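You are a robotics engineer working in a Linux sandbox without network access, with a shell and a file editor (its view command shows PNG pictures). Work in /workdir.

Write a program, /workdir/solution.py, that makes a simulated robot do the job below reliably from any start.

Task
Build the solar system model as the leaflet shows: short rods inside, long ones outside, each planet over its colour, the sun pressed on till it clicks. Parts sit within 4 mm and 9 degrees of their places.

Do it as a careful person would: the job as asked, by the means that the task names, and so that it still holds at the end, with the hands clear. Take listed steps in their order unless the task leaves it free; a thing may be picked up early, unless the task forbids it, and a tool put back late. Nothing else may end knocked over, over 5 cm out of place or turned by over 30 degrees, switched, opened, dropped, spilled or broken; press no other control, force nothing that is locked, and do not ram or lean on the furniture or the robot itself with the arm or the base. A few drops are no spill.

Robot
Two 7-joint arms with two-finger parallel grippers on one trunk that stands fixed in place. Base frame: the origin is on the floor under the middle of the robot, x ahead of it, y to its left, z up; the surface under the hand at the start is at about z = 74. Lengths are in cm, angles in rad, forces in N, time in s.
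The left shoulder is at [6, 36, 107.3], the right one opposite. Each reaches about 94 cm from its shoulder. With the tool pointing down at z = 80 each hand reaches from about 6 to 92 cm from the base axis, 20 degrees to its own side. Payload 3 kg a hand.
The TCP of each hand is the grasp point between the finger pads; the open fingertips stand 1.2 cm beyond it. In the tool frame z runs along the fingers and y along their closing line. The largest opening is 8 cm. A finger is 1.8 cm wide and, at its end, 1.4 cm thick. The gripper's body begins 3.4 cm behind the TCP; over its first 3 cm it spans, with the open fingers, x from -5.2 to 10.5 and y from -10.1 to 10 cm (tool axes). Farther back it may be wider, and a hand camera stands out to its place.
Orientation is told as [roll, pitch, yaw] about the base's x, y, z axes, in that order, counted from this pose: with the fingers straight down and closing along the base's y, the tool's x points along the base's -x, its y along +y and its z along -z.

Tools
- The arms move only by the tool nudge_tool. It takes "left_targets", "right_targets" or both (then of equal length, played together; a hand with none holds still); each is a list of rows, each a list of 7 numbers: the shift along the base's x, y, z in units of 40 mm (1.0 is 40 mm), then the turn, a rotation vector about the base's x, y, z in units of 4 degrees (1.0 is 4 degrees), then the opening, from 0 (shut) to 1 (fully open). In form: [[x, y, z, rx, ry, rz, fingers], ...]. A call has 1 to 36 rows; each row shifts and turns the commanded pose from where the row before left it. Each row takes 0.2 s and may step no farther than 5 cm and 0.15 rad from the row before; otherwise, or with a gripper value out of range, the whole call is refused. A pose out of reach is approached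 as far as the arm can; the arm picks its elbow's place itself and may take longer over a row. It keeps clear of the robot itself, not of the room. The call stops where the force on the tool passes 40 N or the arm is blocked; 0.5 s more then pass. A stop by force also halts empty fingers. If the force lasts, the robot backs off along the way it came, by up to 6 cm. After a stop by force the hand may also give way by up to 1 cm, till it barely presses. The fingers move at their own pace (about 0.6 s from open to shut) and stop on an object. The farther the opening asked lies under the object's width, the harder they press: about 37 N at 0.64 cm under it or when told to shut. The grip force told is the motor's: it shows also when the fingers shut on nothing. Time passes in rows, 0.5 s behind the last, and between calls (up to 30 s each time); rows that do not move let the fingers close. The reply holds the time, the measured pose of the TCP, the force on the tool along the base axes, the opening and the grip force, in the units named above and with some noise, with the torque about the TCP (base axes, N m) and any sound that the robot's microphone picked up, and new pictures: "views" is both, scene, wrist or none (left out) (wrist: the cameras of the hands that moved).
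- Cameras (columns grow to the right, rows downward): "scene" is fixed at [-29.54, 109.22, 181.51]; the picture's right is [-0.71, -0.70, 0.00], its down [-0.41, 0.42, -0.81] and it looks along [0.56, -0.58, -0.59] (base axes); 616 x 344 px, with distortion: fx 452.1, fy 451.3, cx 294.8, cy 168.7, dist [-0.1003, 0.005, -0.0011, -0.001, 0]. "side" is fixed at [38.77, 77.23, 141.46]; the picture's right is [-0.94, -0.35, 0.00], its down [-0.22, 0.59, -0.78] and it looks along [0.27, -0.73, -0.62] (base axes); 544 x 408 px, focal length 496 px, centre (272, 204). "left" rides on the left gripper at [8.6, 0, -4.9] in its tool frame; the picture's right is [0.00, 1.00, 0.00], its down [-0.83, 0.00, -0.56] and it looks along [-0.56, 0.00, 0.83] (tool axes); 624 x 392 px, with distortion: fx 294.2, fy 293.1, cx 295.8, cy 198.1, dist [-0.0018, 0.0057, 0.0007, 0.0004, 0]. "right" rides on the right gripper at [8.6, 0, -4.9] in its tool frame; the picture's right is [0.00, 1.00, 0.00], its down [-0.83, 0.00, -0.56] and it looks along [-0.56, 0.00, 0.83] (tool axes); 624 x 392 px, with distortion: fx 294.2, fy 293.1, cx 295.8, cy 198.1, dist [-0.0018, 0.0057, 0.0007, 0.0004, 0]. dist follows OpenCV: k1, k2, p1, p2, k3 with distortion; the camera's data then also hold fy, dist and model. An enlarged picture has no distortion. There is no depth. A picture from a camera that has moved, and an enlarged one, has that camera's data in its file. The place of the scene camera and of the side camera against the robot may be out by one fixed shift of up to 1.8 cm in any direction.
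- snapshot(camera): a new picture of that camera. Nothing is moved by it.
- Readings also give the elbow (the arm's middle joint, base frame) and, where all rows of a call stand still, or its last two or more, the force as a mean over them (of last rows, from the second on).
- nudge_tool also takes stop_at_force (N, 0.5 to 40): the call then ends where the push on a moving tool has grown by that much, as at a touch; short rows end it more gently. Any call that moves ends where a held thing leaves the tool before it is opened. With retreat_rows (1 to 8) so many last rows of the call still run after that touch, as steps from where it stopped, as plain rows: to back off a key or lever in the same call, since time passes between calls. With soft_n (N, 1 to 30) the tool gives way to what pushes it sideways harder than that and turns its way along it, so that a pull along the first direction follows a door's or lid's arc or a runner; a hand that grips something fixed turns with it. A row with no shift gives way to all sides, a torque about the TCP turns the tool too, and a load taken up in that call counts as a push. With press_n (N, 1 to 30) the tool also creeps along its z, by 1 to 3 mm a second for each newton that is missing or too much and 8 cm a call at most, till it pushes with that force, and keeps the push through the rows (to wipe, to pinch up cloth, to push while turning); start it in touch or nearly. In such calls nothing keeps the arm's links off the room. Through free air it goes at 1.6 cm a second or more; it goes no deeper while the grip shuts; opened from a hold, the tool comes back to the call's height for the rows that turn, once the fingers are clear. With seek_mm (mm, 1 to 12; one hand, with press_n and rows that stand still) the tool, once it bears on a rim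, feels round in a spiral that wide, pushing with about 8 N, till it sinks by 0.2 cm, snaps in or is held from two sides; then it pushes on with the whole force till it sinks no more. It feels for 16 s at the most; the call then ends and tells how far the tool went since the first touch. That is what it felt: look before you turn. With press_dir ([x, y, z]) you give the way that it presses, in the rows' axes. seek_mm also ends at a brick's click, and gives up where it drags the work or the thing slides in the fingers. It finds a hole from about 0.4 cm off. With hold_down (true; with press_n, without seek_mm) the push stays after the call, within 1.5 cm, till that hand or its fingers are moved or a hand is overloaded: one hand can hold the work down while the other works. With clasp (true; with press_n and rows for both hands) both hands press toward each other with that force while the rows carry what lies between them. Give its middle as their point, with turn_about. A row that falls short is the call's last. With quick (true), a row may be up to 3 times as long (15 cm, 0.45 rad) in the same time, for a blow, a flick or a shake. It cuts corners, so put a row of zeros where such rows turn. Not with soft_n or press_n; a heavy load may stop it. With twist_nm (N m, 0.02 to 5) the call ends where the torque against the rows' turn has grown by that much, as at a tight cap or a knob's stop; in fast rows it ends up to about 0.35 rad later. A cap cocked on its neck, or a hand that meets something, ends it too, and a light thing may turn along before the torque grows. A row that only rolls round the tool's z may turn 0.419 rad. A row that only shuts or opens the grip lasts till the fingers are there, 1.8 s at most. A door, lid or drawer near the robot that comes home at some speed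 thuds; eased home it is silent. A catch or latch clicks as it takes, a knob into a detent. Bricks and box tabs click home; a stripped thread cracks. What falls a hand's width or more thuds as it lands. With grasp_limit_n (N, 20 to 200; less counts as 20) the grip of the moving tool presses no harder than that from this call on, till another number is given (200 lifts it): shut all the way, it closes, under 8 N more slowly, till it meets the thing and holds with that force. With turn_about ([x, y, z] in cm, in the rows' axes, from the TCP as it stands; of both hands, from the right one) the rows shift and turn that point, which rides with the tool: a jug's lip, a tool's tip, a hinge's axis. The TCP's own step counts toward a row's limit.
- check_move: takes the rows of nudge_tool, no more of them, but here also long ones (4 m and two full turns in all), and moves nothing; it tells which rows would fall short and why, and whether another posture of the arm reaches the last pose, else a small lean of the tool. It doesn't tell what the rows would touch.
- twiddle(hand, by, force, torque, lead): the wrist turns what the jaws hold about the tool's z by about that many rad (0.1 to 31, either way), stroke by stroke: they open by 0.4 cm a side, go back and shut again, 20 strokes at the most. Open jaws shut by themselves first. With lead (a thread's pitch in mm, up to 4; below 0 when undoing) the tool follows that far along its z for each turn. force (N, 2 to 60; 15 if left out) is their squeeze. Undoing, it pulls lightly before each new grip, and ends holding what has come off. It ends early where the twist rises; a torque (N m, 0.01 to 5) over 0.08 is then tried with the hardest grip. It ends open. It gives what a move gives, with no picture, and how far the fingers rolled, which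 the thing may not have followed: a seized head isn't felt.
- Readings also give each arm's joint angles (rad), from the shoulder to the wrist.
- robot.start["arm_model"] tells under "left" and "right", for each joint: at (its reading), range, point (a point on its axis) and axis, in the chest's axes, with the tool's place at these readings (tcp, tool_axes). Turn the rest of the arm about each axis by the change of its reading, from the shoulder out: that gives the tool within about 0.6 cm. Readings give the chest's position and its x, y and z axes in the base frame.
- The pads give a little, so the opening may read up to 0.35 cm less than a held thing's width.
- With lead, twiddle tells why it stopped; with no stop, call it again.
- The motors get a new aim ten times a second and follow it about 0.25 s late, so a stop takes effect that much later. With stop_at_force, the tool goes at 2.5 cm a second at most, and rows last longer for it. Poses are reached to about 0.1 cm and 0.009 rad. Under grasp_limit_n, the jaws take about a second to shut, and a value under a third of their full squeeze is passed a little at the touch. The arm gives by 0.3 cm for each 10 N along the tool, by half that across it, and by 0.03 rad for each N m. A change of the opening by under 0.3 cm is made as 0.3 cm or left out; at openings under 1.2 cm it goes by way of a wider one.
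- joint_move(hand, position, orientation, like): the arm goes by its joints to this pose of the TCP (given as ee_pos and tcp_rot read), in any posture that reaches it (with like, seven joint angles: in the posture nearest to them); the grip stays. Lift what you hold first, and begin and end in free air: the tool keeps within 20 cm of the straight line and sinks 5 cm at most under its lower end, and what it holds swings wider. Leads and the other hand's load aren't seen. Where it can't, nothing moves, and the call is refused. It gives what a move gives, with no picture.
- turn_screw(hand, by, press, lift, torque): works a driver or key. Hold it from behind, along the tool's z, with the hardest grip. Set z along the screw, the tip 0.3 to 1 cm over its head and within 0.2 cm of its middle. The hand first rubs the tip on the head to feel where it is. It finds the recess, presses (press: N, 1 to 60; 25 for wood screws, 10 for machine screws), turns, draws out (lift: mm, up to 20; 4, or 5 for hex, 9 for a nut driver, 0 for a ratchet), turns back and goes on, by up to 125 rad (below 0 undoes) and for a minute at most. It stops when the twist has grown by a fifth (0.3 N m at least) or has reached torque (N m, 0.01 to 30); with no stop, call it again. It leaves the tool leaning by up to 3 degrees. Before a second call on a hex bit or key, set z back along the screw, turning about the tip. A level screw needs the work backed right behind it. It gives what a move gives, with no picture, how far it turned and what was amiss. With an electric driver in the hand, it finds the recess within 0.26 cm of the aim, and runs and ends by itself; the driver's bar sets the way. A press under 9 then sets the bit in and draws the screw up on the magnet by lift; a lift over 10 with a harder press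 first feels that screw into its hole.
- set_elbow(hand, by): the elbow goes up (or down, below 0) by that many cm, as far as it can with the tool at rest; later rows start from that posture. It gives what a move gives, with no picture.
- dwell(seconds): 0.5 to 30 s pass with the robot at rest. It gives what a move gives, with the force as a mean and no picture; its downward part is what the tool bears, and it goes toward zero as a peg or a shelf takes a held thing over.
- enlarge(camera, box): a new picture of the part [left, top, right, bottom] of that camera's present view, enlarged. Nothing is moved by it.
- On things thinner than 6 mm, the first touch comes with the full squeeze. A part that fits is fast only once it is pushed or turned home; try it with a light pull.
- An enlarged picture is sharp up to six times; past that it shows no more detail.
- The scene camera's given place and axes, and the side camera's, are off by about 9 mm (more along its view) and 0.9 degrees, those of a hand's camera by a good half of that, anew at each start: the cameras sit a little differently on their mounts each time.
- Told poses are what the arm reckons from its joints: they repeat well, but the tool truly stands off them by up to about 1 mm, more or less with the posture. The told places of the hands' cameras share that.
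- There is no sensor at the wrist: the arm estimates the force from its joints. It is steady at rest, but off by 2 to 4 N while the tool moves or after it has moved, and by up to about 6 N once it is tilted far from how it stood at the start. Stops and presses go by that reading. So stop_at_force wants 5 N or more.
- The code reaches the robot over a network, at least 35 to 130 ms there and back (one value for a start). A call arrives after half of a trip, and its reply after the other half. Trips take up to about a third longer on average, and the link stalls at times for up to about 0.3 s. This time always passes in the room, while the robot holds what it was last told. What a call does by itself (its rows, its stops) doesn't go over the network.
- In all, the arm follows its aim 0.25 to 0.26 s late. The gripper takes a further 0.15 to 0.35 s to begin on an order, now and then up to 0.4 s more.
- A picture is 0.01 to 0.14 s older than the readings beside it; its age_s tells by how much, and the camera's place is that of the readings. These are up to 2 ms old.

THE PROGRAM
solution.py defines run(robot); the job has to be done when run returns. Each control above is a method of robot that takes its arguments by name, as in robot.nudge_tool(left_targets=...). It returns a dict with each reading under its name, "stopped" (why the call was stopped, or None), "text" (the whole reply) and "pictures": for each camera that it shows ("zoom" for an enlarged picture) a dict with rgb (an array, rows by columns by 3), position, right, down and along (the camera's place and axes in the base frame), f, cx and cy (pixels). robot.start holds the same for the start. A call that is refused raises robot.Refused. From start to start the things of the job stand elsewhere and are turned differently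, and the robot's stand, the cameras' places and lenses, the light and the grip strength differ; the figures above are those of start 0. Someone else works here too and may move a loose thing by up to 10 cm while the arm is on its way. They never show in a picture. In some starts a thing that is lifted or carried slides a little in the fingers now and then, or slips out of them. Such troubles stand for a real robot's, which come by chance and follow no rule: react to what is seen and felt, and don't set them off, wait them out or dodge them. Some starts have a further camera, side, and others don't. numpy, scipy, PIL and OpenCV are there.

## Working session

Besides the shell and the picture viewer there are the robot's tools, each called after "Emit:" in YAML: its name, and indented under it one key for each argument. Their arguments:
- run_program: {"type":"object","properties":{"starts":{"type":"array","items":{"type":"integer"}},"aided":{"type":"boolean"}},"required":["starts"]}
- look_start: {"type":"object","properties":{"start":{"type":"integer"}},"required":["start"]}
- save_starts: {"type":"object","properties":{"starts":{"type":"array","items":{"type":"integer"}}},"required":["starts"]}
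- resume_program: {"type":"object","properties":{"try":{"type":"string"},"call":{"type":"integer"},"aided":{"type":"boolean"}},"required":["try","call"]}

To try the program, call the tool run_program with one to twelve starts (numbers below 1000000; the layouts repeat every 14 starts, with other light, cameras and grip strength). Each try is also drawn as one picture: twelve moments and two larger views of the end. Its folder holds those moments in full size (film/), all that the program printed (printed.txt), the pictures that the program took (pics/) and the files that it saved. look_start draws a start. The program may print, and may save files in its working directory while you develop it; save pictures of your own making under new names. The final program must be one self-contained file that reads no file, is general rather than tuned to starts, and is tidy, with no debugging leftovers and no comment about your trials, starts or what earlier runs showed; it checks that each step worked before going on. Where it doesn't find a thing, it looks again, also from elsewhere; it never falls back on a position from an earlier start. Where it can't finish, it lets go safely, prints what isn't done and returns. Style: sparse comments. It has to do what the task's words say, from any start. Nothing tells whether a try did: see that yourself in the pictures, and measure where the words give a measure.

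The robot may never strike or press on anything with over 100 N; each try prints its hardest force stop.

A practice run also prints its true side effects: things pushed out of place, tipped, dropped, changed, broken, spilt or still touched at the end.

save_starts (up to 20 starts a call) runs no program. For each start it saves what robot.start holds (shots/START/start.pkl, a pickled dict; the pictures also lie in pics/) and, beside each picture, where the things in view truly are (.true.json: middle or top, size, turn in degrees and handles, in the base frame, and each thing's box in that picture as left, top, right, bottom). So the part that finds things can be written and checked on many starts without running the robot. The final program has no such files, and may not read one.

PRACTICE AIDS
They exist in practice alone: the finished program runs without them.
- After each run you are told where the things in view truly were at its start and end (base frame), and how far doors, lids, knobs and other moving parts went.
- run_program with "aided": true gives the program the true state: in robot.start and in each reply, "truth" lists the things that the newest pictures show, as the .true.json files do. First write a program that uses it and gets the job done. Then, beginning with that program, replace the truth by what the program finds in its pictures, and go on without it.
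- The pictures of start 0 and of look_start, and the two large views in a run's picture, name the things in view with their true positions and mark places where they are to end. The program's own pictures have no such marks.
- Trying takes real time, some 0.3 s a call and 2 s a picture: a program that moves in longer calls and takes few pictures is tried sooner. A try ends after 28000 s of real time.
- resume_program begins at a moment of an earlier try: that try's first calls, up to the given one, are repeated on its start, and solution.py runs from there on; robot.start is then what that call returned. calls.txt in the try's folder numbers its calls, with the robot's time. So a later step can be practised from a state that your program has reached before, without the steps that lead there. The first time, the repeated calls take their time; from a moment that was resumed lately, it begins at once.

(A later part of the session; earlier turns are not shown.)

Emit:
run_program:
  starts: [200,201,202,203,204,205,206,207,208,209,210,211]
  aided: true

```text
start 200: the program ran to its end; ended at 2017 s after 761 calls; force stops 0; side effects: none; picture: runs/040_start200/film.png
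truly, at the start (base frame, cm): model base middle [78.5, 11.0, 79.2], turned -90.0 degrees; short rod middle [68.5, 49.5, 77.3], turned -90.0 degrees; grey planet middle [85.7, 48.3, 75.6], turned -149.0 degrees; short rod middle [68.5, 43.7, 77.3], turned -90.0 degrees; yellow planet middle [72.8, 44.8, 75.9], turned 65.0 degrees; short rod middle [68.5, 37.9, 77.3], turned -90.0 degrees; blue and green planet middle [59.4, 44.2, 75.5], turned 54.0 degrees; short rod middle [68.5, 32.1, 77.3], turned -90.0 degrees; red planet middle [78.7, 47.1, 75.7], turned 76.0 degrees; long rod middle [68.5, -9.5, 79.1], turned -90.0 degrees; striped brown planet middle [59.1, -23.4, 76.5], turned -63.0 degrees; long rod middle [68.5, -15.3, 79.1], turned -90.0 degrees; ringed planet middle [74.3, -32.8, 75.9], turned -147.0 degrees; long rod middle [68.5, -21.1, 79.1], turned -90.0 degrees; teal planet middle [84.7, -8.1, 76.4], turned -45.0 degrees; long rod middle [68.5, -26.9, 79.1], turned -90.0 degrees
truly, at the end (base frame, cm): model base middle [78.5, 11.0, 79.2], turned -90.0 degrees; short rod middle [73.4, 11.1, 79.1], turned -8.0 degrees; grey planet middle [73.3, 11.0, 81.6], turned -161.0 degrees; short rod middle [77.9, 18.6, 79.1], turned -85.0 degrees; yellow planet middle [83.3, 6.8, 81.6], turned 36.0 degrees; short rod middle [73.2, 4.1, 79.1], turned 177.0 degrees; blue and green planet middle [77.9, 18.6, 81.6], turned 99.0 degrees; short rod middle [83.3, 6.7, 79.1], turned 158.0 degrees; red planet middle [73.2, 4.0, 81.6], turned 91.0 degrees; long rod middle [84.9, 23.2, 80.9], turned -97.0 degrees; striped brown planet middle [59.1, -23.4, 76.5], turned -63.0 degrees; long rod middle [85.9, 16.5, 76.8], turned 84.0 degrees; ringed planet middle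 [74.3, -32.8, 75.9], turned -147.0 degrees; long rod middle [68.5, -21.1, 79.1], turned -90.0 degrees; teal planet middle [84.7, -8.1, 76.4], turned -45.0 degrees; long rod middle [68.5, -26.9, 79.1], turned -90.0 degrees
cpu 925 done 10

start 201: the program ran to its end; ended at 1168 s after 640 calls; force stops 0; side effects: none; picture: runs/040_start201/film.png
truly, at the start (base frame, cm): model base middle [78.5, 1.0, 79.2], turned -90.0 degrees; short rod middle [68.5, 39.5, 77.3], turned -90.0 degrees; grey planet middle [57.9, 30.7, 75.0], turned 91.0 degrees; short rod middle [68.5, 33.7, 77.3], turned -90.0 degrees; yellow planet middle [56.6, 23.4, 75.3], turned -143.0 degrees; short rod middle [68.5, 27.9, 77.3], turned -90.0 degrees; blue and green planet middle [63.5, 20.4, 76.1], turned 101.0 degrees; short rod middle [68.5, 22.1, 77.3], turned -90.0 degrees; red planet middle [74.6, 36.4, 75.7], turned 11.0 degrees; long rod middle [68.5, -19.5, 79.1], turned -90.0 degrees; striped brown planet middle [55.0, -27.7, 76.5], turned -108.0 degrees; long rod middle [68.5, -25.3, 79.1], turned -90.0 degrees; ringed planet middle [83.8, -46.6, 75.9], turned -14.0 degrees; long rod middle [68.5, -31.1, 79.1], turned -90.0 degrees; teal planet middle [85.5, -20.0, 76.4], turned -90.0 degrees; long rod middle [68.5, -36.9, 79.1], turned -90.0 degrees
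truly, at the end (base frame, cm): model base middle [78.5, 1.0, 79.2], turned -90.0 degrees; short rod middle [73.3, 1.0, 79.1], turned 168.0 degrees; grey planet middle [73.3, 1.0, 81.6], turned 64.0 degrees; short rod middle [77.8, 8.6, 79.1], turned -82.0 degrees; yellow planet middle [83.2, -3.3, 81.6], turned -61.0 degrees; short rod middle [73.1, -6.0, 79.1], turned -65.0 degrees; blue and green planet middle [77.8, 8.6, 81.6], turned 125.0 degrees; short rod middle [83.2, -3.3, 79.1], turned -29.0 degrees; red planet middle [73.1, -6.0, 81.6], turned -41.0 degrees; long rod middle [80.6, -5.4, 76.8], turned 52.0 degrees; striped brown planet middle [55.0, -27.7, 76.5], turned -108.0 degrees; long rod middle [68.5, -25.3, 79.1], turned -90.0 degrees; ringed planet middle [83.8, -46.6, 75.9], turned -14.0 degrees; long rod middle [68.5, -31.1, 79.1], turned -90.0 degrees; teal planet middle [85.5, -20.0, 76.4], turned -90.0 degrees; long rod middle [68.5, -36.9, 79.1], turned -90.0 degrees
cpu 194 done 9

start 202: the program ran to its end; ended at 1507 s after 492 calls; force stops 0; side effects: none; picture: runs/040_start202/film.png
truly, at the start (base frame, cm): model base middle [78.5, -4.0, 79.2], turned -90.0 degrees; short rod middle [68.5, 34.5, 77.3], turned -90.0 degrees; grey planet middle [74.5, 33.2, 75.6], turned 84.0 degrees; short rod middle [68.5, 28.7, 77.3], turned -90.0 degrees; yellow planet middle [74.0, 25.5, 75.9], turned 34.0 degrees; short rod middle [68.5, 22.9, 77.3], turned -90.0 degrees; blue and green planet middle [58.4, 23.2, 75.5], turned 171.0 degrees; short rod middle [68.5, 17.1, 77.3], turned -90.0 degrees; red planet middle [83.8, 26.0, 75.7], turned 116.0 degrees; long rod middle [68.5, -24.5, 79.1], turned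 -90.0 degrees; striped brown planet middle [54.3, -26.1, 76.5], turned -177.0 degrees; long rod middle [68.5, -30.3, 79.1], turned -90.0 degrees; ringed planet middle [79.2, -44.2, 76.5], turned 165.0 degrees; long rod middle [68.5, -36.1, 79.1], turned -90.0 degrees; teal planet middle [85.5, -25.0, 76.4], turned -90.0 degrees; long rod middle [68.5, -41.9, 79.1], turned -90.0 degrees
truly, at the end (base frame, cm): model base middle [78.5, -4.0, 79.2], turned -90.0 degrees; short rod middle [68.5, 34.5, 77.3], turned -90.0 degrees; grey planet middle [74.5, 33.2, 75.6], turned 84.0 degrees; short rod middle [68.5, 28.7, 77.3], turned -90.0 degrees; yellow planet middle [74.0, 25.5, 75.9], turned 34.0 degrees; short rod middle [68.5, 22.9, 77.3], turned -90.0 degrees; blue and green planet middle [58.4, 23.2, 75.5], turned 171.0 degrees; short rod middle [85.9, -5.3, 76.8], turned -134.0 degrees; red planet middle [83.8, 26.0, 75.7], turned 115.0 degrees; long rod middle [68.5, -24.5, 79.1], turned -90.0 degrees; striped brown planet middle [54.3, -26.1, 76.5], turned -177.0 degrees; long rod middle [68.5, -30.3, 79.1], turned -90.0 degrees; ringed planet middle [79.2, -44.2, 76.5], turned 165.0 degrees; long rod middle [68.5, -36.1, 79.1], turned -90.0 degrees; teal planet middle [85.5, -25.0, 76.4], turned -90.0 degrees; long rod middle [68.5, -41.9, 79.1], turned -90.0 degrees
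cpu 122 done 1

start 203: the program ran to its end; ended at 1231 s after 657 calls; force stops 0; side effects: none; picture: runs/040_start203/film.png
truly, at the start (base frame, cm): model base middle [78.5, 1.0, 79.2], turned -90.0 degrees; short rod middle [68.5, 39.5, 77.3], turned -90.0 degrees; grey planet middle [76.2, 34.5, 75.6], turned 51.0 degrees; short rod middle [68.5, 33.7, 77.3], turned -90.0 degrees; yellow planet middle [72.6, 19.2, 75.9], turned 70.0 degrees; short rod middle [68.5, 27.9, 77.3], turned -90.0 degrees; blue and green planet middle [81.9, 32.3, 76.1], turned -111.0 degrees; short rod middle [68.5, 22.1, 77.3], turned -90.0 degrees; red planet middle [58.3, 34.9, 75.1], turned 152.0 degrees; long rod middle [68.5, -19.5, 79.1], turned -90.0 degrees; striped brown planet middle [73.6, -19.2, 77.1], turned -157.0 degrees; long rod middle [68.5, -25.3, 79.1], turned -90.0 degrees; ringed planet middle [62.9, -39.3, 76.5], turned 150.0 degrees; long rod middle [68.5, -31.1, 79.1], turned -90.0 degrees; teal planet middle [85.5, -20.0, 76.4], turned -90.0 degrees; long rod middle [68.5, -36.9, 79.1], turned -90.0 degrees
truly, at the end (base frame, cm): model base middle [78.5, 1.0, 79.2], turned -90.0 degrees; grey planet middle [73.3, 1.0, 81.6], turned 21.0 degrees; short rod middle [77.8, 8.6, 79.1], turned -147.0 degrees; yellow planet middle [83.2, -3.3, 81.6], turned 138.0 degrees; blue and green planet middle [77.8, 8.6, 81.6], turned -119.0 degrees; short rod middle [83.2, -3.3, 79.1], turned -28.0 degrees; red planet middle [73.2, -6.0, 81.6], turned -94.0 degrees; long rod middle [84.8, 13.2, 80.9], turned 60.0 degrees; striped brown planet middle [73.6, -19.2, 77.1], turned -157.0 degrees; long rod middle [88.5, 2.8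, 80.9], turned -71.0 degrees; ringed planet middle [62.9, -39.3, 76.5], turned 150.0 degrees; long rod middle [81.8, -11.0, 80.9], turned -111.0 degrees; teal planet middle [85.5, -20.0, 76.4], turned -90.0 degrees; long rod middle [69.0, 7.1, 80.9], turned -63.0 degrees; dark blue planet middle [62.8, -19.4, 76.3], turned -29.0 degrees; orange sun middle [78.5, 1.0, 84.7], turned 36.0 degrees
cpu 92 done 13

start 204: the program ran to its end; ended at 2108 s after 1095 calls; force stops 0; side effects: none; picture: runs/040_start204/film.png
truly, at the start (base frame, cm): model base middle [78.5, -4.0, 79.2], turned -90.0 degrees; short rod middle [68.5, 34.5, 77.3], turned -90.0 degrees; grey planet middle [59.5, 25.5, 75.0], turned -71.0 degrees; short rod middle [68.5, 28.7, 77.3], turned -90.0 degrees; yellow planet middle [76.1, 31.9, 75.9], turned -96.0 degrees; short rod middle [68.5, 22.9, 77.3], turned -90.0 degrees; blue and green planet middle [63.1, 31.5, 76.1], turned -85.0 degrees; short rod middle [68.5, 17.1, 77.3], turned -90.0 degrees; red planet middle [58.9, 15.5, 75.1], turned -163.0 degrees; long rod middle [68.5, -24.5, 79.1], turned -90.0 degrees; striped brown planet middle [77.0, -25.0, 77.1], turned -90.0 degrees; long rod middle [68.5, -30.3, 79.1], turned -90.0 degrees; ringed planet middle [72.3, -48.4, 75.9], turned 16.0 degrees; long rod middle [68.5, -36.1, 79.1], turned -90.0 degrees; teal planet middle [85.5, -25.0, 76.4], turned -90.0 degrees; long rod middle [68.5, -41.9, 79.1], turned -90.0 degrees
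truly, at the end (base frame, cm): model base middle [78.5, -4.0, 79.2], turned -90.0 degrees; short rod middle [73.3, -4.0, 79.1], turned 130.0 degrees; grey planet middle [73.3, -3.9, 81.6], turned -102.0 degrees; short rod middle [77.9, 3.6, 79.1], turned 127.0 degrees; yellow planet middle [83.2, -8.2, 81.6], turned -170.0 degrees; short rod middle [73.2, -11.0, 79.1], turned -150.0 degrees; blue and green planet middle [77.9, 3.6, 81.6], turned -18.0 degrees; short rod middle [83.3, -8.3, 79.1], turned -89.0 degrees; red planet middle [73.2, -11.0, 81.6], turned -163.0 degrees; long rod middle [80.9, -22.2, 75.0], turned 98.0 degrees; striped brown planet middle [77.0, -25.0, 77.1], turned -90.0 degrees; long rod middle [84.8, 8.2, 80.9], turned 7.0 degrees; ringed planet middle [72.3, -48.4, 75.9], turned 16.0 degrees; long rod middle [88.4, -2.2, 80.9], turned 23.0 degrees; teal planet middle [85.5, -25.0, 76.4], turned -90.0 degrees; long rod middle [81.8, -16.0, 80.9], turned -105.0 degrees
cpu 150 done 12

start 205: the program ran to its end; ended at 1301 s after 655 calls; force stops 0; side effects: none; picture: runs/040_start205/film.png
truly, at the start (base frame, cm): model base middle [78.5, -9.0, 79.2], turned -90.0 degrees; short rod middle [68.5, 29.5, 77.3], turned -90.0 degrees; grey planet middle [63.7, 10.0, 75.6], turned -90.0 degrees; short rod middle [68.5, 23.7, 77.3], turned -90.0 degrees; yellow planet middle [64.4, 22.7, 75.9], turned 155.0 degrees; short rod middle [68.5, 17.9, 77.3], turned -90.0 degrees; blue and green planet middle [58.6, 19.1, 75.5], turned -172.0 degrees; short rod middle [68.5, 12.1, 77.3], turned -90.0 degrees; red planet middle [74.2, 19.8, 75.7], turned 28.0 degrees; long rod middle [68.5, -29.5, 79.1],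 turned -90.0 degrees; striped brown planet middle [76.4, -35.4, 77.1], turned -126.0 degrees; long rod middle [68.5, -35.3, 79.1], turned -90.0 degrees; ringed planet middle [59.5, -49.1, 75.9], turned 138.0 degrees; long rod middle [68.5, -41.1, 79.1], turned -90.0 degrees; teal planet middle [85.5, -30.0, 76.4], turned -90.0 degrees; long rod middle [68.5, -46.9, 79.1], turned -90.0 degrees
truly, at the end (base frame, cm): model base middle [78.5, -9.0, 79.2], turned -90.0 degrees; short rod middle [73.3, -8.9, 79.1], turned 13.0 degrees; grey planet middle [73.3, -8.9, 81.6], turned -90.0 degrees; short rod middle [77.8, -1.4, 79.1], turned 60.0 degrees; yellow planet middle [83.2, -13.3, 81.6], turned -108.0 degrees; short rod middle [73.2, -15.9, 79.1], turned 82.0 degrees; blue and green planet middle [77.9, -1.4, 81.6], turned 173.0 degrees; short rod middle [83.2, -13.3, 79.1], turned 162.0 degrees; red planet middle [73.2, -15.9, 81.6], turned 105.0 degrees; long rod middle [84.8, 3.2, 80.9], turned -97.0 degrees; striped brown planet middle [66.1, 4.5, 77.1], turned -44.0 degrees; long rod middle [88.4, -7.2, 80.9], turned -5.0 degrees; ringed planet middle [59.5, -49.1, 75.9], turned 138.0 degrees; long rod middle [81.8, -21.0, 80.9], turned -83.0 degrees; teal planet middle [85.5, -29.9, 76.4], turned -89.0 degrees; long rod middle [69.0, -2.9, 80.9], turned -75.0 degrees
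cpu 157 done 13

start 206: the program ran to its end; ended at 1754 s after 723 calls; force stops 0; side effects: none; picture: runs/040_start206/film.png
truly, at the start (base frame, cm): model base middle [78.5, 11.0, 79.2], turned -90.0 degrees; short rod middle [68.5, 49.5, 77.3], turned -90.0 degrees; grey planet middle [59.3, 29.0, 75.0], turned 177.0 degrees; short rod middle [68.5, 43.7, 77.3], turned -90.0 degrees; yellow planet middle [57.4, 40.4, 75.3], turned 23.0 degrees; short rod middle [68.5, 37.9, 77.3], turned -90.0 degrees; blue and green planet middle [73.3, 42.6, 76.1], turned 179.0 degrees; short rod middle [68.5, 32.1, 77.3], turned -90.0 degrees; red planet middle [62.7, 41.6, 75.7], turned 173.0 degrees; long rod middle [68.5, -9.5, 79.1], turned -90.0 degrees; striped brown planet middle [62.9, -23.1, 77.1], turned -35.0 degrees; long rod middle [68.5, -15.3, 79.1], turned -90.0 degrees; ringed planet middle [76.6, -37.3, 75.9], turned 77.0 degrees; long rod middle [68.5, -21.1, 79.1], turned -90.0 degrees; teal planet middle [84.5, -12.0, 76.4], turned 87.0 degrees; long rod middle [68.5, -26.9, 79.1], turned -90.0 degrees
truly, at the end (base frame, cm): model base middle [78.5, 11.0, 79.2], turned -90.0 degrees; short rod middle [73.3, 11.1, 79.1], turned -66.0 degrees; grey planet middle [73.3, 11.0, 81.6], turned 140.0 degrees; short rod middle [77.8, 18.6, 79.1], turned -34.0 degrees; yellow planet middle [83.3, 7.0, 81.6], turned 136.0 degrees; short rod middle [73.1, 4.0, 79.1], turned -112.0 degrees; blue and green planet middle [77.9, 18.6, 81.6], turned -113.0 degrees; short rod middle [83.3, 6.8, 79.2], turned -42.0 degrees; red planet middle [73.2, 4.0, 81.6], turned -172.0 degrees; long rod middle [84.8, 23.2, 80.9], turned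 -65.0 degrees; striped brown planet middle [62.9, -23.1, 77.1], turned -35.0 degrees; long rod middle [84.2, 2.2, 76.8], turned -62.0 degrees; ringed planet middle [76.6, -37.3, 75.9], turned 77.0 degrees; long rod middle [68.5, -21.1, 79.1], turned -90.0 degrees; teal planet middle [84.5, -12.0, 76.4], turned 87.0 degrees; long rod middle [68.5, -26.9, 79.1], turned -90.0 degrees
cpu 119 done 10

start 207: the program ran to its end; ended at 2207 s after 1130 calls; force stops 0; side effects: none; picture: runs/040_start207/film.png
truly, at the start (base frame, cm): model base middle [78.5, 11.0, 79.2], turned -90.0 degrees; short rod middle [68.5, 49.5, 77.3], turned -90.0 degrees; grey planet middle [58.9, 38.4, 75.0], turned -178.0 degrees; short rod middle [68.5, 43.7, 77.3], turned -90.0 degrees; yellow planet middle [58.3, 48.9, 75.3], turned -33.0 degrees; short rod middle [68.5, 37.9, 77.3], turned -90.0 degrees; blue and green planet middle [80.0, 35.7, 76.1], turned -168.0 degrees; short rod middle [68.5, 32.1, 77.3], turned -90.0 degrees; red planet middle [75.6, 47.6, 75.7], turned -71.0 degrees; long rod middle [68.5, -9.5, 79.1], turned -90.0 degrees; striped brown planet middle [77.1, -14.0, 77.1], turned -21.0 degrees; long rod middle [68.5, -15.3, 79.1], turned -90.0 degrees; ringed planet middle [79.9, -29.3, 76.5], turned -74.0 degrees; long rod middle [68.5, -21.1, 79.1], turned -90.0 degrees; teal planet middle [85.5, -10.0, 76.4], turned -90.0 degrees; long rod middle [68.5, -26.9, 79.1], turned -90.0 degrees
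truly, at the end (base frame, cm): model base middle [78.5, 11.1, 79.2], turned -90.0 degrees; grey planet middle [73.3, 11.1, 81.6], turned -109.0 degrees; short rod middle [77.8, 18.6, 79.1], turned 108.0 degrees; yellow planet middle [83.2, 6.7, 81.6], turned -22.0 degrees; short rod middle [73.2, 4.1, 79.1], turned -120.0 degrees; blue and green planet middle [77.9, 18.6, 81.6], turned -160.0 degrees; short rod middle [83.2, 6.7, 79.1], turned 17.0 degrees; red planet middle [73.2, 4.1, 81.6], turned -52.0 degrees; long rod middle [84.8, 23.2, 80.9], turned -177.0 degrees; striped brown planet middle [77.1, -14.0, 77.1], turned -21.0 degrees; long rod middle [71.7, -7.1, 75.0], turned -32.0 degrees; ringed planet middle [79.9, -29.3, 76.5], turned -74.0 degrees; long rod middle [88.5, 12.8, 80.9], turned -75.0 degrees; teal planet middle [85.5, -10.0, 76.4], turned -90.0 degrees; long rod middle [81.7, -1.0, 80.9], turned -125.0 degrees; dark blue planet middle [63.5, -9.0, 76.3], turned -168.0 degrees
cpu 190 done 12

start 208: the program ran to its end; ended at 1142 s after 638 calls; force stops 0; side effects: none; picture: runs/040_start208/film.png
truly, at the start (base frame, cm): model base middle [78.5, -9.0, 79.2], turned -90.0 degrees; short rod middle [68.5, 29.5, 77.3], turned -90.0 degrees; grey planet middle [86.6, 27.8, 75.6], turned 111.0 degrees; short rod middle [68.5, 23.7, 77.3], turned -90.0 degrees; yellow planet middle [76.4, 19.0, 75.9], turned -6.0 degrees; short rod middle [68.5, 17.9, 77.3], turned -90.0 degrees; blue and green planet middle [77.0, 12.2, 76.1], turned -150.0 degrees; short rod middle [68.5, 12.1, 77.3], turned -90.0 degrees; red planet middle [58.6, 9.3, 75.1], turned -42.0 degrees; long rod middle [68.5, -29.5,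 79.1], turned -90.0 degrees; striped brown planet middle [62.7, -32.6, 77.1], turned -174.0 degrees; long rod middle [68.5, -35.3, 79.1], turned -90.0 degrees; ringed planet middle [85.2, -52.6, 75.9], turned -85.0 degrees; long rod middle [68.5, -41.1, 79.1], turned -90.0 degrees; teal planet middle [83.6, -29.0, 76.4], turned -26.0 degrees; long rod middle [68.5, -46.9, 79.1], turned -90.0 degrees
truly, at the end (base frame, cm): model base middle [78.5, -9.0, 79.2], turned -90.0 degrees; short rod middle [73.3, -8.9, 79.1], turned -160.0 degrees; grey planet middle [73.3, -8.9, 81.6], turned 109.0 degrees; short rod middle [77.9, -1.4, 79.1], turned -54.0 degrees; yellow planet middle [83.3, -13.3, 81.6], turned -52.0 degrees; short rod middle [73.2, -15.9, 79.1], turned 92.0 degrees; blue and green planet middle [77.9, -1.4, 81.6], turned 154.0 degrees; short rod middle [83.2, -13.3, 79.1], turned 90.0 degrees; red planet middle [73.2, -15.9, 81.6], turned -27.0 degrees; long rod middle [79.9, -6.3, 76.8], turned 99.0 degrees; striped brown planet middle [62.7, -32.6, 77.1], turned -174.0 degrees; long rod middle [68.5, -35.3, 79.1], turned -90.0 degrees; ringed planet middle [85.2, -52.6, 75.9], turned -85.0 degrees; long rod middle [68.5, -41.1, 79.1], turned -90.0 degrees; teal planet middle [83.6, -29.0, 76.4], turned -26.0 degrees; long rod middle [68.5, -46.9, 79.1], turned -90.0 degrees
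cpu 173 done 9

start 209: the program ran to its end; ended at 1654 s after 596 calls; force stops 0; side effects: none; picture: runs/040_start209/film.png
truly, at the start (base frame, cm): model base middle [79.4, -10.5, 79.2], turned -90.0 degrees; short rod middle [69.4, 28.0, 77.3], turned -90.0 degrees; grey planet middle [86.5, 8.2, 75.6], turned -112.0 degrees; short rod middle [69.4, 22.2, 77.3], turned -90.0 degrees; yellow planet middle [73.3, 18.0, 75.9], turned 89.0 degrees; short rod middle [69.4, 16.4, 77.3], turned -90.0 degrees; blue and green planet middle [56.9, 6.9, 75.5], turned 43.0 degrees; short rod middle [69.4, 10.6, 77.3], turned -90.0 degrees; red planet middle [78.3, 21.8, 75.7], turned -99.0 degrees; long rod middle [69.4, -31.0, 79.1], turned -90.0 degrees; striped brown planet middle [75.2, -32.4, 77.1], turned 168.0 degrees; long rod middle [69.4, -36.8, 79.1], turned -90.0 degrees; ringed planet middle [60.7, -51.4, 76.0], turned -104.0 degrees; long rod middle [69.4, -42.6, 79.1], turned -90.0 degrees; teal planet middle [86.4, -31.5, 76.4], turned -90.0 degrees; long rod middle [69.4, -48.4, 79.1], turned -90.0 degrees
truly, at the end (base frame, cm): model base middle [79.4, -10.5, 79.2], turned -90.0 degrees; short rod middle [69.4, 28.0, 77.3], turned -90.0 degrees; grey planet middle [86.5, 8.2, 75.6], turned -112.0 degrees; short rod middle [69.4, 22.2, 77.3], turned -90.0 degrees; yellow planet middle [73.3, 18.0, 75.9], turned 89.0 degrees; short rod middle [69.4, 16.4, 77.3], turned -90.0 degrees; blue and green planet middle [56.9, 6.9, 75.5], turned 43.0 degrees; short rod middle [84.0, -9.5, 76.8], turned 29.0 degrees; red planet middle [78.3, 21.8, 75.7], turned -99.0 degrees; long rod middle [69.4, -31.0, 79.1], turned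 -90.0 degrees; striped brown planet middle [75.2, -32.4, 77.1], turned 168.0 degrees; long rod middle [69.4, -36.8, 79.1], turned -90.0 degrees; ringed planet middle [60.7, -51.4, 76.0], turned -104.0 degrees; long rod middle [69.4, -42.6, 79.1], turned -90.0 degrees; teal planet middle [86.4, -31.5, 76.4], turned -90.0 degrees; long rod middle [69.4, -48.4, 79.1], turned -90.0 degrees
cpu 119 done 1

start 210: the program ran to its end; ended at 1405 s after 719 calls; force stops 0; side effects: none; picture: runs/040_start210/film.png
truly, at the start (base frame, cm): model base middle [78.5, 6.0, 79.2], turned -90.0 degrees; short rod middle [68.5, 44.5, 77.3], turned -90.0 degrees; grey planet middle [85.5, 25.4, 75.6], turned -20.0 degrees; short rod middle [68.5, 38.7, 77.3], turned -90.0 degrees; yellow planet middle [72.8, 25.4, 75.9], turned 97.0 degrees; short rod middle [68.5, 32.9, 77.3], turned -90.0 degrees; blue and green planet middle [76.6, 42.5, 76.1], turned 91.0 degrees; short rod middle [68.5, 27.1, 77.3], turned -90.0 degrees; red planet middle [56.2, 35.1, 75.1], turned 43.0 degrees; long rod middle [68.5, -14.5, 79.1], turned -90.0 degrees; striped brown planet middle [59.3, -26.7, 76.5], turned -116.0 degrees; long rod middle [68.5, -20.3, 79.1], turned -90.0 degrees; ringed planet middle [84.3, -33.5, 76.5], turned 36.0 degrees; long rod middle [68.5, -26.1, 79.1], turned -90.0 degrees; teal planet middle [85.5, -15.0, 76.4], turned -90.0 degrees; long rod middle [68.5, -31.9, 79.1], turned -90.0 degrees
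truly, at the end (base frame, cm): model base middle [78.5, 6.1, 79.2], turned -90.0 degrees; grey planet middle [73.3, 6.1, 81.6], turned -66.0 degrees; short rod middle [77.9, 13.6, 79.1], turned -40.0 degrees; yellow planet middle [83.2, 1.7, 81.6], turned 121.0 degrees; short rod middle [73.2, -0.9, 79.1], turned 80.0 degrees; blue and green planet middle [77.9, 13.7, 81.6], turned 106.0 degrees; short rod middle [83.2, 1.8, 79.1], turned -35.0 degrees; red planet middle [73.2, -1.0, 81.6], turned -53.0 degrees; long rod middle [84.9, 18.2, 80.9], turned 68.0 degrees; striped brown planet middle [59.3, -26.7, 76.5], turned -116.0 degrees; long rod middle [88.4, 7.8, 80.9], turned -153.0 degrees; ringed planet middle [84.3, -33.5, 76.5], turned 36.0 degrees; long rod middle [81.7, -6.0, 80.9], turned 158.0 degrees; teal planet middle [85.5, -15.0, 76.4], turned -90.0 degrees; long rod middle [69.0, 12.1, 80.9], turned -67.0 degrees; dark blue planet middle [63.3, -15.9, 76.3], turned 93.0 degrees
cpu 124 done 13

start 211: the program ran to its end; ended at 566 s after 313 calls; force stops 0; side effects: none; picture: runs/040_start211/film.png
truly, at the start (base frame, cm): model base middle [78.5, 6.0, 79.2], turned -90.0 degrees; short rod middle [68.5, 44.5, 77.3], turned -90.0 degrees; grey planet middle [72.2, 39.8, 75.6], turned -142.0 degrees; short rod middle [68.5, 38.7, 77.3], turned -90.0 degrees; yellow planet middle [86.3, 33.4, 75.9], turned -53.0 degrees; short rod middle [68.5, 32.9, 77.3], turned -90.0 degrees; blue and green planet middle [58.0, 23.7, 75.5], turned 164.0 degrees; short rod middle [68.5, 27.1, 77.3], turned -90.0 degrees; red planet middle [59.5, 32.9, 75.1], turned -64.0 degrees; long rod middle [68.5, -14.5, 79.1],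 turned -90.0 degrees; striped brown planet middle [73.7, -17.5, 77.1], turned -122.0 degrees; long rod middle [68.5, -20.3, 79.1], turned -90.0 degrees; ringed planet middle [85.7, -32.6, 76.5], turned 63.0 degrees; long rod middle [68.5, -26.1, 79.1], turned -90.0 degrees; teal planet middle [85.5, -15.0, 76.4], turned -90.0 degrees; long rod middle [68.5, -31.9, 79.1], turned -90.0 degrees
truly, at the end (base frame, cm): model base middle [78.5, 6.0, 79.2], turned -90.0 degrees; short rod middle [68.5, 44.5, 77.3], turned -90.0 degrees; grey planet middle [72.2, 39.8, 75.6], turned -142.0 degrees; short rod middle [68.5, 38.7, 77.3], turned -90.0 degrees; yellow planet middle [86.3, 33.4, 75.9], turned -53.0 degrees; short rod middle [71.3, 4.5, 76.8], turned -158.0 degrees; blue and green planet middle [58.0, 23.7, 75.5], turned 164.0 degrees; short rod middle [83.2, 1.7, 79.1], turned -34.0 degrees; red planet middle [59.5, 32.9, 75.1], turned -64.0 degrees; long rod middle [68.5, -14.5, 79.1], turned -90.0 degrees; striped brown planet middle [73.7, -17.5, 77.1], turned -122.0 degrees; long rod middle [68.5, -20.3, 79.1], turned -90.0 degrees; ringed planet middle [85.7, -32.6, 76.5], turned 63.0 degrees; long rod middle [68.5, -26.1, 79.1], turned -90.0 degrees; teal planet middle [85.5, -15.0, 76.4], turned -90.0 degrees; long rod middle [68.5, -31.9, 79.1], turned -90.0 degrees
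cpu 106 done 2
```

```bash
cd /workdir && ls runs | grep 040 && for s in 200 201 202; do echo "=== $s"; grep "PRINT\|HARNESS\|SEARCH\|BLOCKER\|CRASH\|PLAN" runs/040_start$s/log.txt | cut -c1-200 | tail -40; done
```

```text
040_start200
040_start201
040_start202
040_start203
040_start204
040_start205
040_start206
040_start207
040_start208
040_start209
040_start210
040_start211
=== 200
[1647s #701]   BLOCKER of Venus None
[1647s #701]   BLOCKER of a long rod None
[1647s #701] PRINT no hand gets at a long rod; trying again
[1682s #707]   BLOCKER of a long rod ('Venus', '[83.35, 6.8, 81.39]')
[1682s #707]   BLOCKER of Venus None
[1682s #707]   BLOCKER of a long rod None
[1682s #707] PRINT no hand gets at a long rod; trying again
[1716s #713]   BLOCKER of a long rod ('Venus', '[83.35, 6.8, 81.39]')
[1716s #713]   BLOCKER of Venus None
[1716s #713]   BLOCKER of a long rod None
[1716s #713] PRINT no hand gets at a long rod; trying again
[1752s #719]   BLOCKER of a long rod ('Venus', '[83.35, 6.8, 81.39]')
[1752s #719]   BLOCKER of Venus None
[1752s #719]   BLOCKER of a long rod None
[1752s #719] PRINT no hand gets at a long rod; trying again
[1787s #725]   BLOCKER of a long rod ('Venus', '[83.35, 6.8, 81.39]')
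[1787s #725]   BLOCKER of Venus None
[1787s #725]   BLOCKER of a long rod None
[1787s #725] PRINT no hand gets at a long rod; trying again
[1824s #731]   BLOCKER of a long rod ('Venus', '[83.35, 6.8, 81.39]')
[1824s #731]   BLOCKER of Venus None
[1824s #731]   BLOCKER of a long rod None
[1824s #731] PRINT no hand gets at a long rod; trying again
[1862s #737]   BLOCKER of a long rod ('Venus', '[83.35, 6.8, 81.39]')
[1862s #737]   BLOCKER of Venus None
[1862s #737]   BLOCKER of a long rod None
[1862s #737] PRINT no hand gets at a long rod; trying again
[1898s #743]   BLOCKER of a long rod ('Venus', '[83.35, 6.8, 81.39]')
[1898s #743]   BLOCKER of Venus None
[1898s #743]   BLOCKER of a long rod None
[1898s #743] PRINT no hand gets at a long rod; trying again
[1936s #749]   BLOCKER of a long rod ('Venus', '[83.35, 6.8, 81.39]')
[1936s #749]   BLOCKER of Venus None
[1936s #749]   BLOCKER of a long rod None
[1936s #749] PRINT no hand gets at a long rod; trying again
[1973s #755]   BLOCKER of a long rod ('Venus', '[83.35, 6.8, 81.39]')
[1973s #755]   BLOCKER of Venus None
[1973s #755]   BLOCKER of a long rod None
[1973s #755] PRINT no hand gets at a long rod; trying again
[2017s #761] PRINT not done: a long rod, a long rod, a long rod
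=== 201
[937s #521] PRINT no hand gets at a long rod; trying again
[948s #527]   BLOCKER of a long rod None
[948s #527] PRINT no hand gets at a long rod; trying again
[960s #533]   BLOCKER of a long rod None
[960s #533] PRINT no hand gets at a long rod; trying again
[971s #539]   BLOCKER of a long rod None
[971s #539] PRINT no hand gets at a long rod; trying again
[983s #545]   BLOCKER of a long rod None
[983s #545] PRINT no hand gets at a long rod; trying again
[995s #551]   BLOCKER of a long rod None
[995s #551] PRINT no hand gets at a long rod; trying again
[1006s #557]   BLOCKER of a long rod None
[1006s #557] PRINT no hand gets at a long rod; trying again
[1018s #563]   BLOCKER of a long rod None
[1018s #563] PRINT no hand gets at a long rod; trying again
[1030s #569]   BLOCKER of a long rod None
[1030s #569] PRINT no hand gets at a long rod; trying again
[1041s #575]   BLOCKER of a long rod None
[1041s #575] PRINT no hand gets at a long rod; trying again
[1053s #581]   BLOCKER of a long rod None
[1053s #581] PRINT no hand gets at a long rod; trying again
[1064s #587]   BLOCKER of a long rod None
[1064s #587] PRINT no hand gets at a long rod; trying again
[1075s #593]   BLOCKER of a long rod None
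[1075s #593] PRINT no hand gets at a long rod; trying again
[1086s #599]   BLOCKER of a long rod None
[1086s #599] PRINT no hand gets at a long rod; trying again
[1098s #605]   BLOCKER of a long rod None
[1098s #605] PRINT no hand gets at a long rod; trying again
[1109s #611]   BLOCKER of a long rod None
[1109s #611] PRINT no hand gets at a long rod; trying again
[1120s #617]   BLOCKER of a long rod None
[1120s #617] PRINT no hand gets at a long rod; trying again
[1132s #623]   BLOCKER of a long rod None
[1132s #623] PRINT no hand gets at a long rod; trying again
[1143s #629]   BLOCKER of a long rod None
[1143s #629] PRINT no hand gets at a long rod; trying again
[1154s #635]   BLOCKER of a long rod None
[1154s #635] PRINT no hand gets at a long rod; trying again
[1168s #640] PRINT not done: a long rod, a long rod, a long rod, a long rod
=== 202
[762s #277] PRINT no hand gets at a short rod; trying again
[801s #288]   BLOCKER of a short rod None
[801s #288] PRINT no hand gets at a short rod; trying again
[839s #299]   BLOCKER of a short rod None
[839s #299] PRINT no hand gets at a short rod; trying again
[877s #310]   BLOCKER of a short rod None
[877s #310] PRINT no hand gets at a short rod; trying again
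[916s #321]   BLOCKER of a short rod None
[916s #321] PRINT no hand gets at a short rod; trying again
[954s #332]   BLOCKER of a short rod None
[954s #332] PRINT no hand gets at a short rod; trying again
[992s #343]   BLOCKER of a short rod None
[992s #343] PRINT no hand gets at a short rod; trying again
[1030s #354]   BLOCKER of a short rod None
[1030s #354] PRINT no hand gets at a short rod; trying again
[1069s #365]   BLOCKER of a short rod None
[1069s #365] PRINT no hand gets at a short rod; trying again
[1107s #376]   BLOCKER of a short rod None
[1107s #376] PRINT no hand gets at a short rod; trying again
[1145s #387]   BLOCKER of a short rod None
[1145s #387] PRINT no hand gets at a short rod; trying again
[1183s #398]   BLOCKER of a short rod None
[1183s #398] PRINT no hand gets at a short rod; trying again
[1222s #409]   BLOCKER of a short rod None
[1222s #409] PRINT no hand gets at a short rod; trying again
[1260s #420]   BLOCKER of a short rod None
[1260s #420] PRINT no hand gets at a short rod; trying again
[1298s #431]   BLOCKER of a short rod None
[1298s #431] PRINT no hand gets at a short rod; trying again
[1336s #442]   BLOCKER of a short rod None
[1336s #442] PRINT no hand gets at a short rod; trying again
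[1374s #453]   BLOCKER of a short rod None
[1374s #453] PRINT no hand gets at a short rod; trying again
[1412s #464]   BLOCKER of a short rod None
[1412s #464] PRINT no hand gets at a short rod; trying again
[1450s #475]   BLOCKER of a short rod None
[1450s #475] PRINT no hand gets at a short rod; trying again
[1488s #486]   BLOCKER of a short rod None
[1488s #486] PRINT no hand gets at a short rod; trying again
[1507s #492] PRINT not done: a short rod, a short rod, a short rod, a short rod, Mercury, Venus, Earth, Mars, a long rod, a long rod, a long rod, a long rod
```

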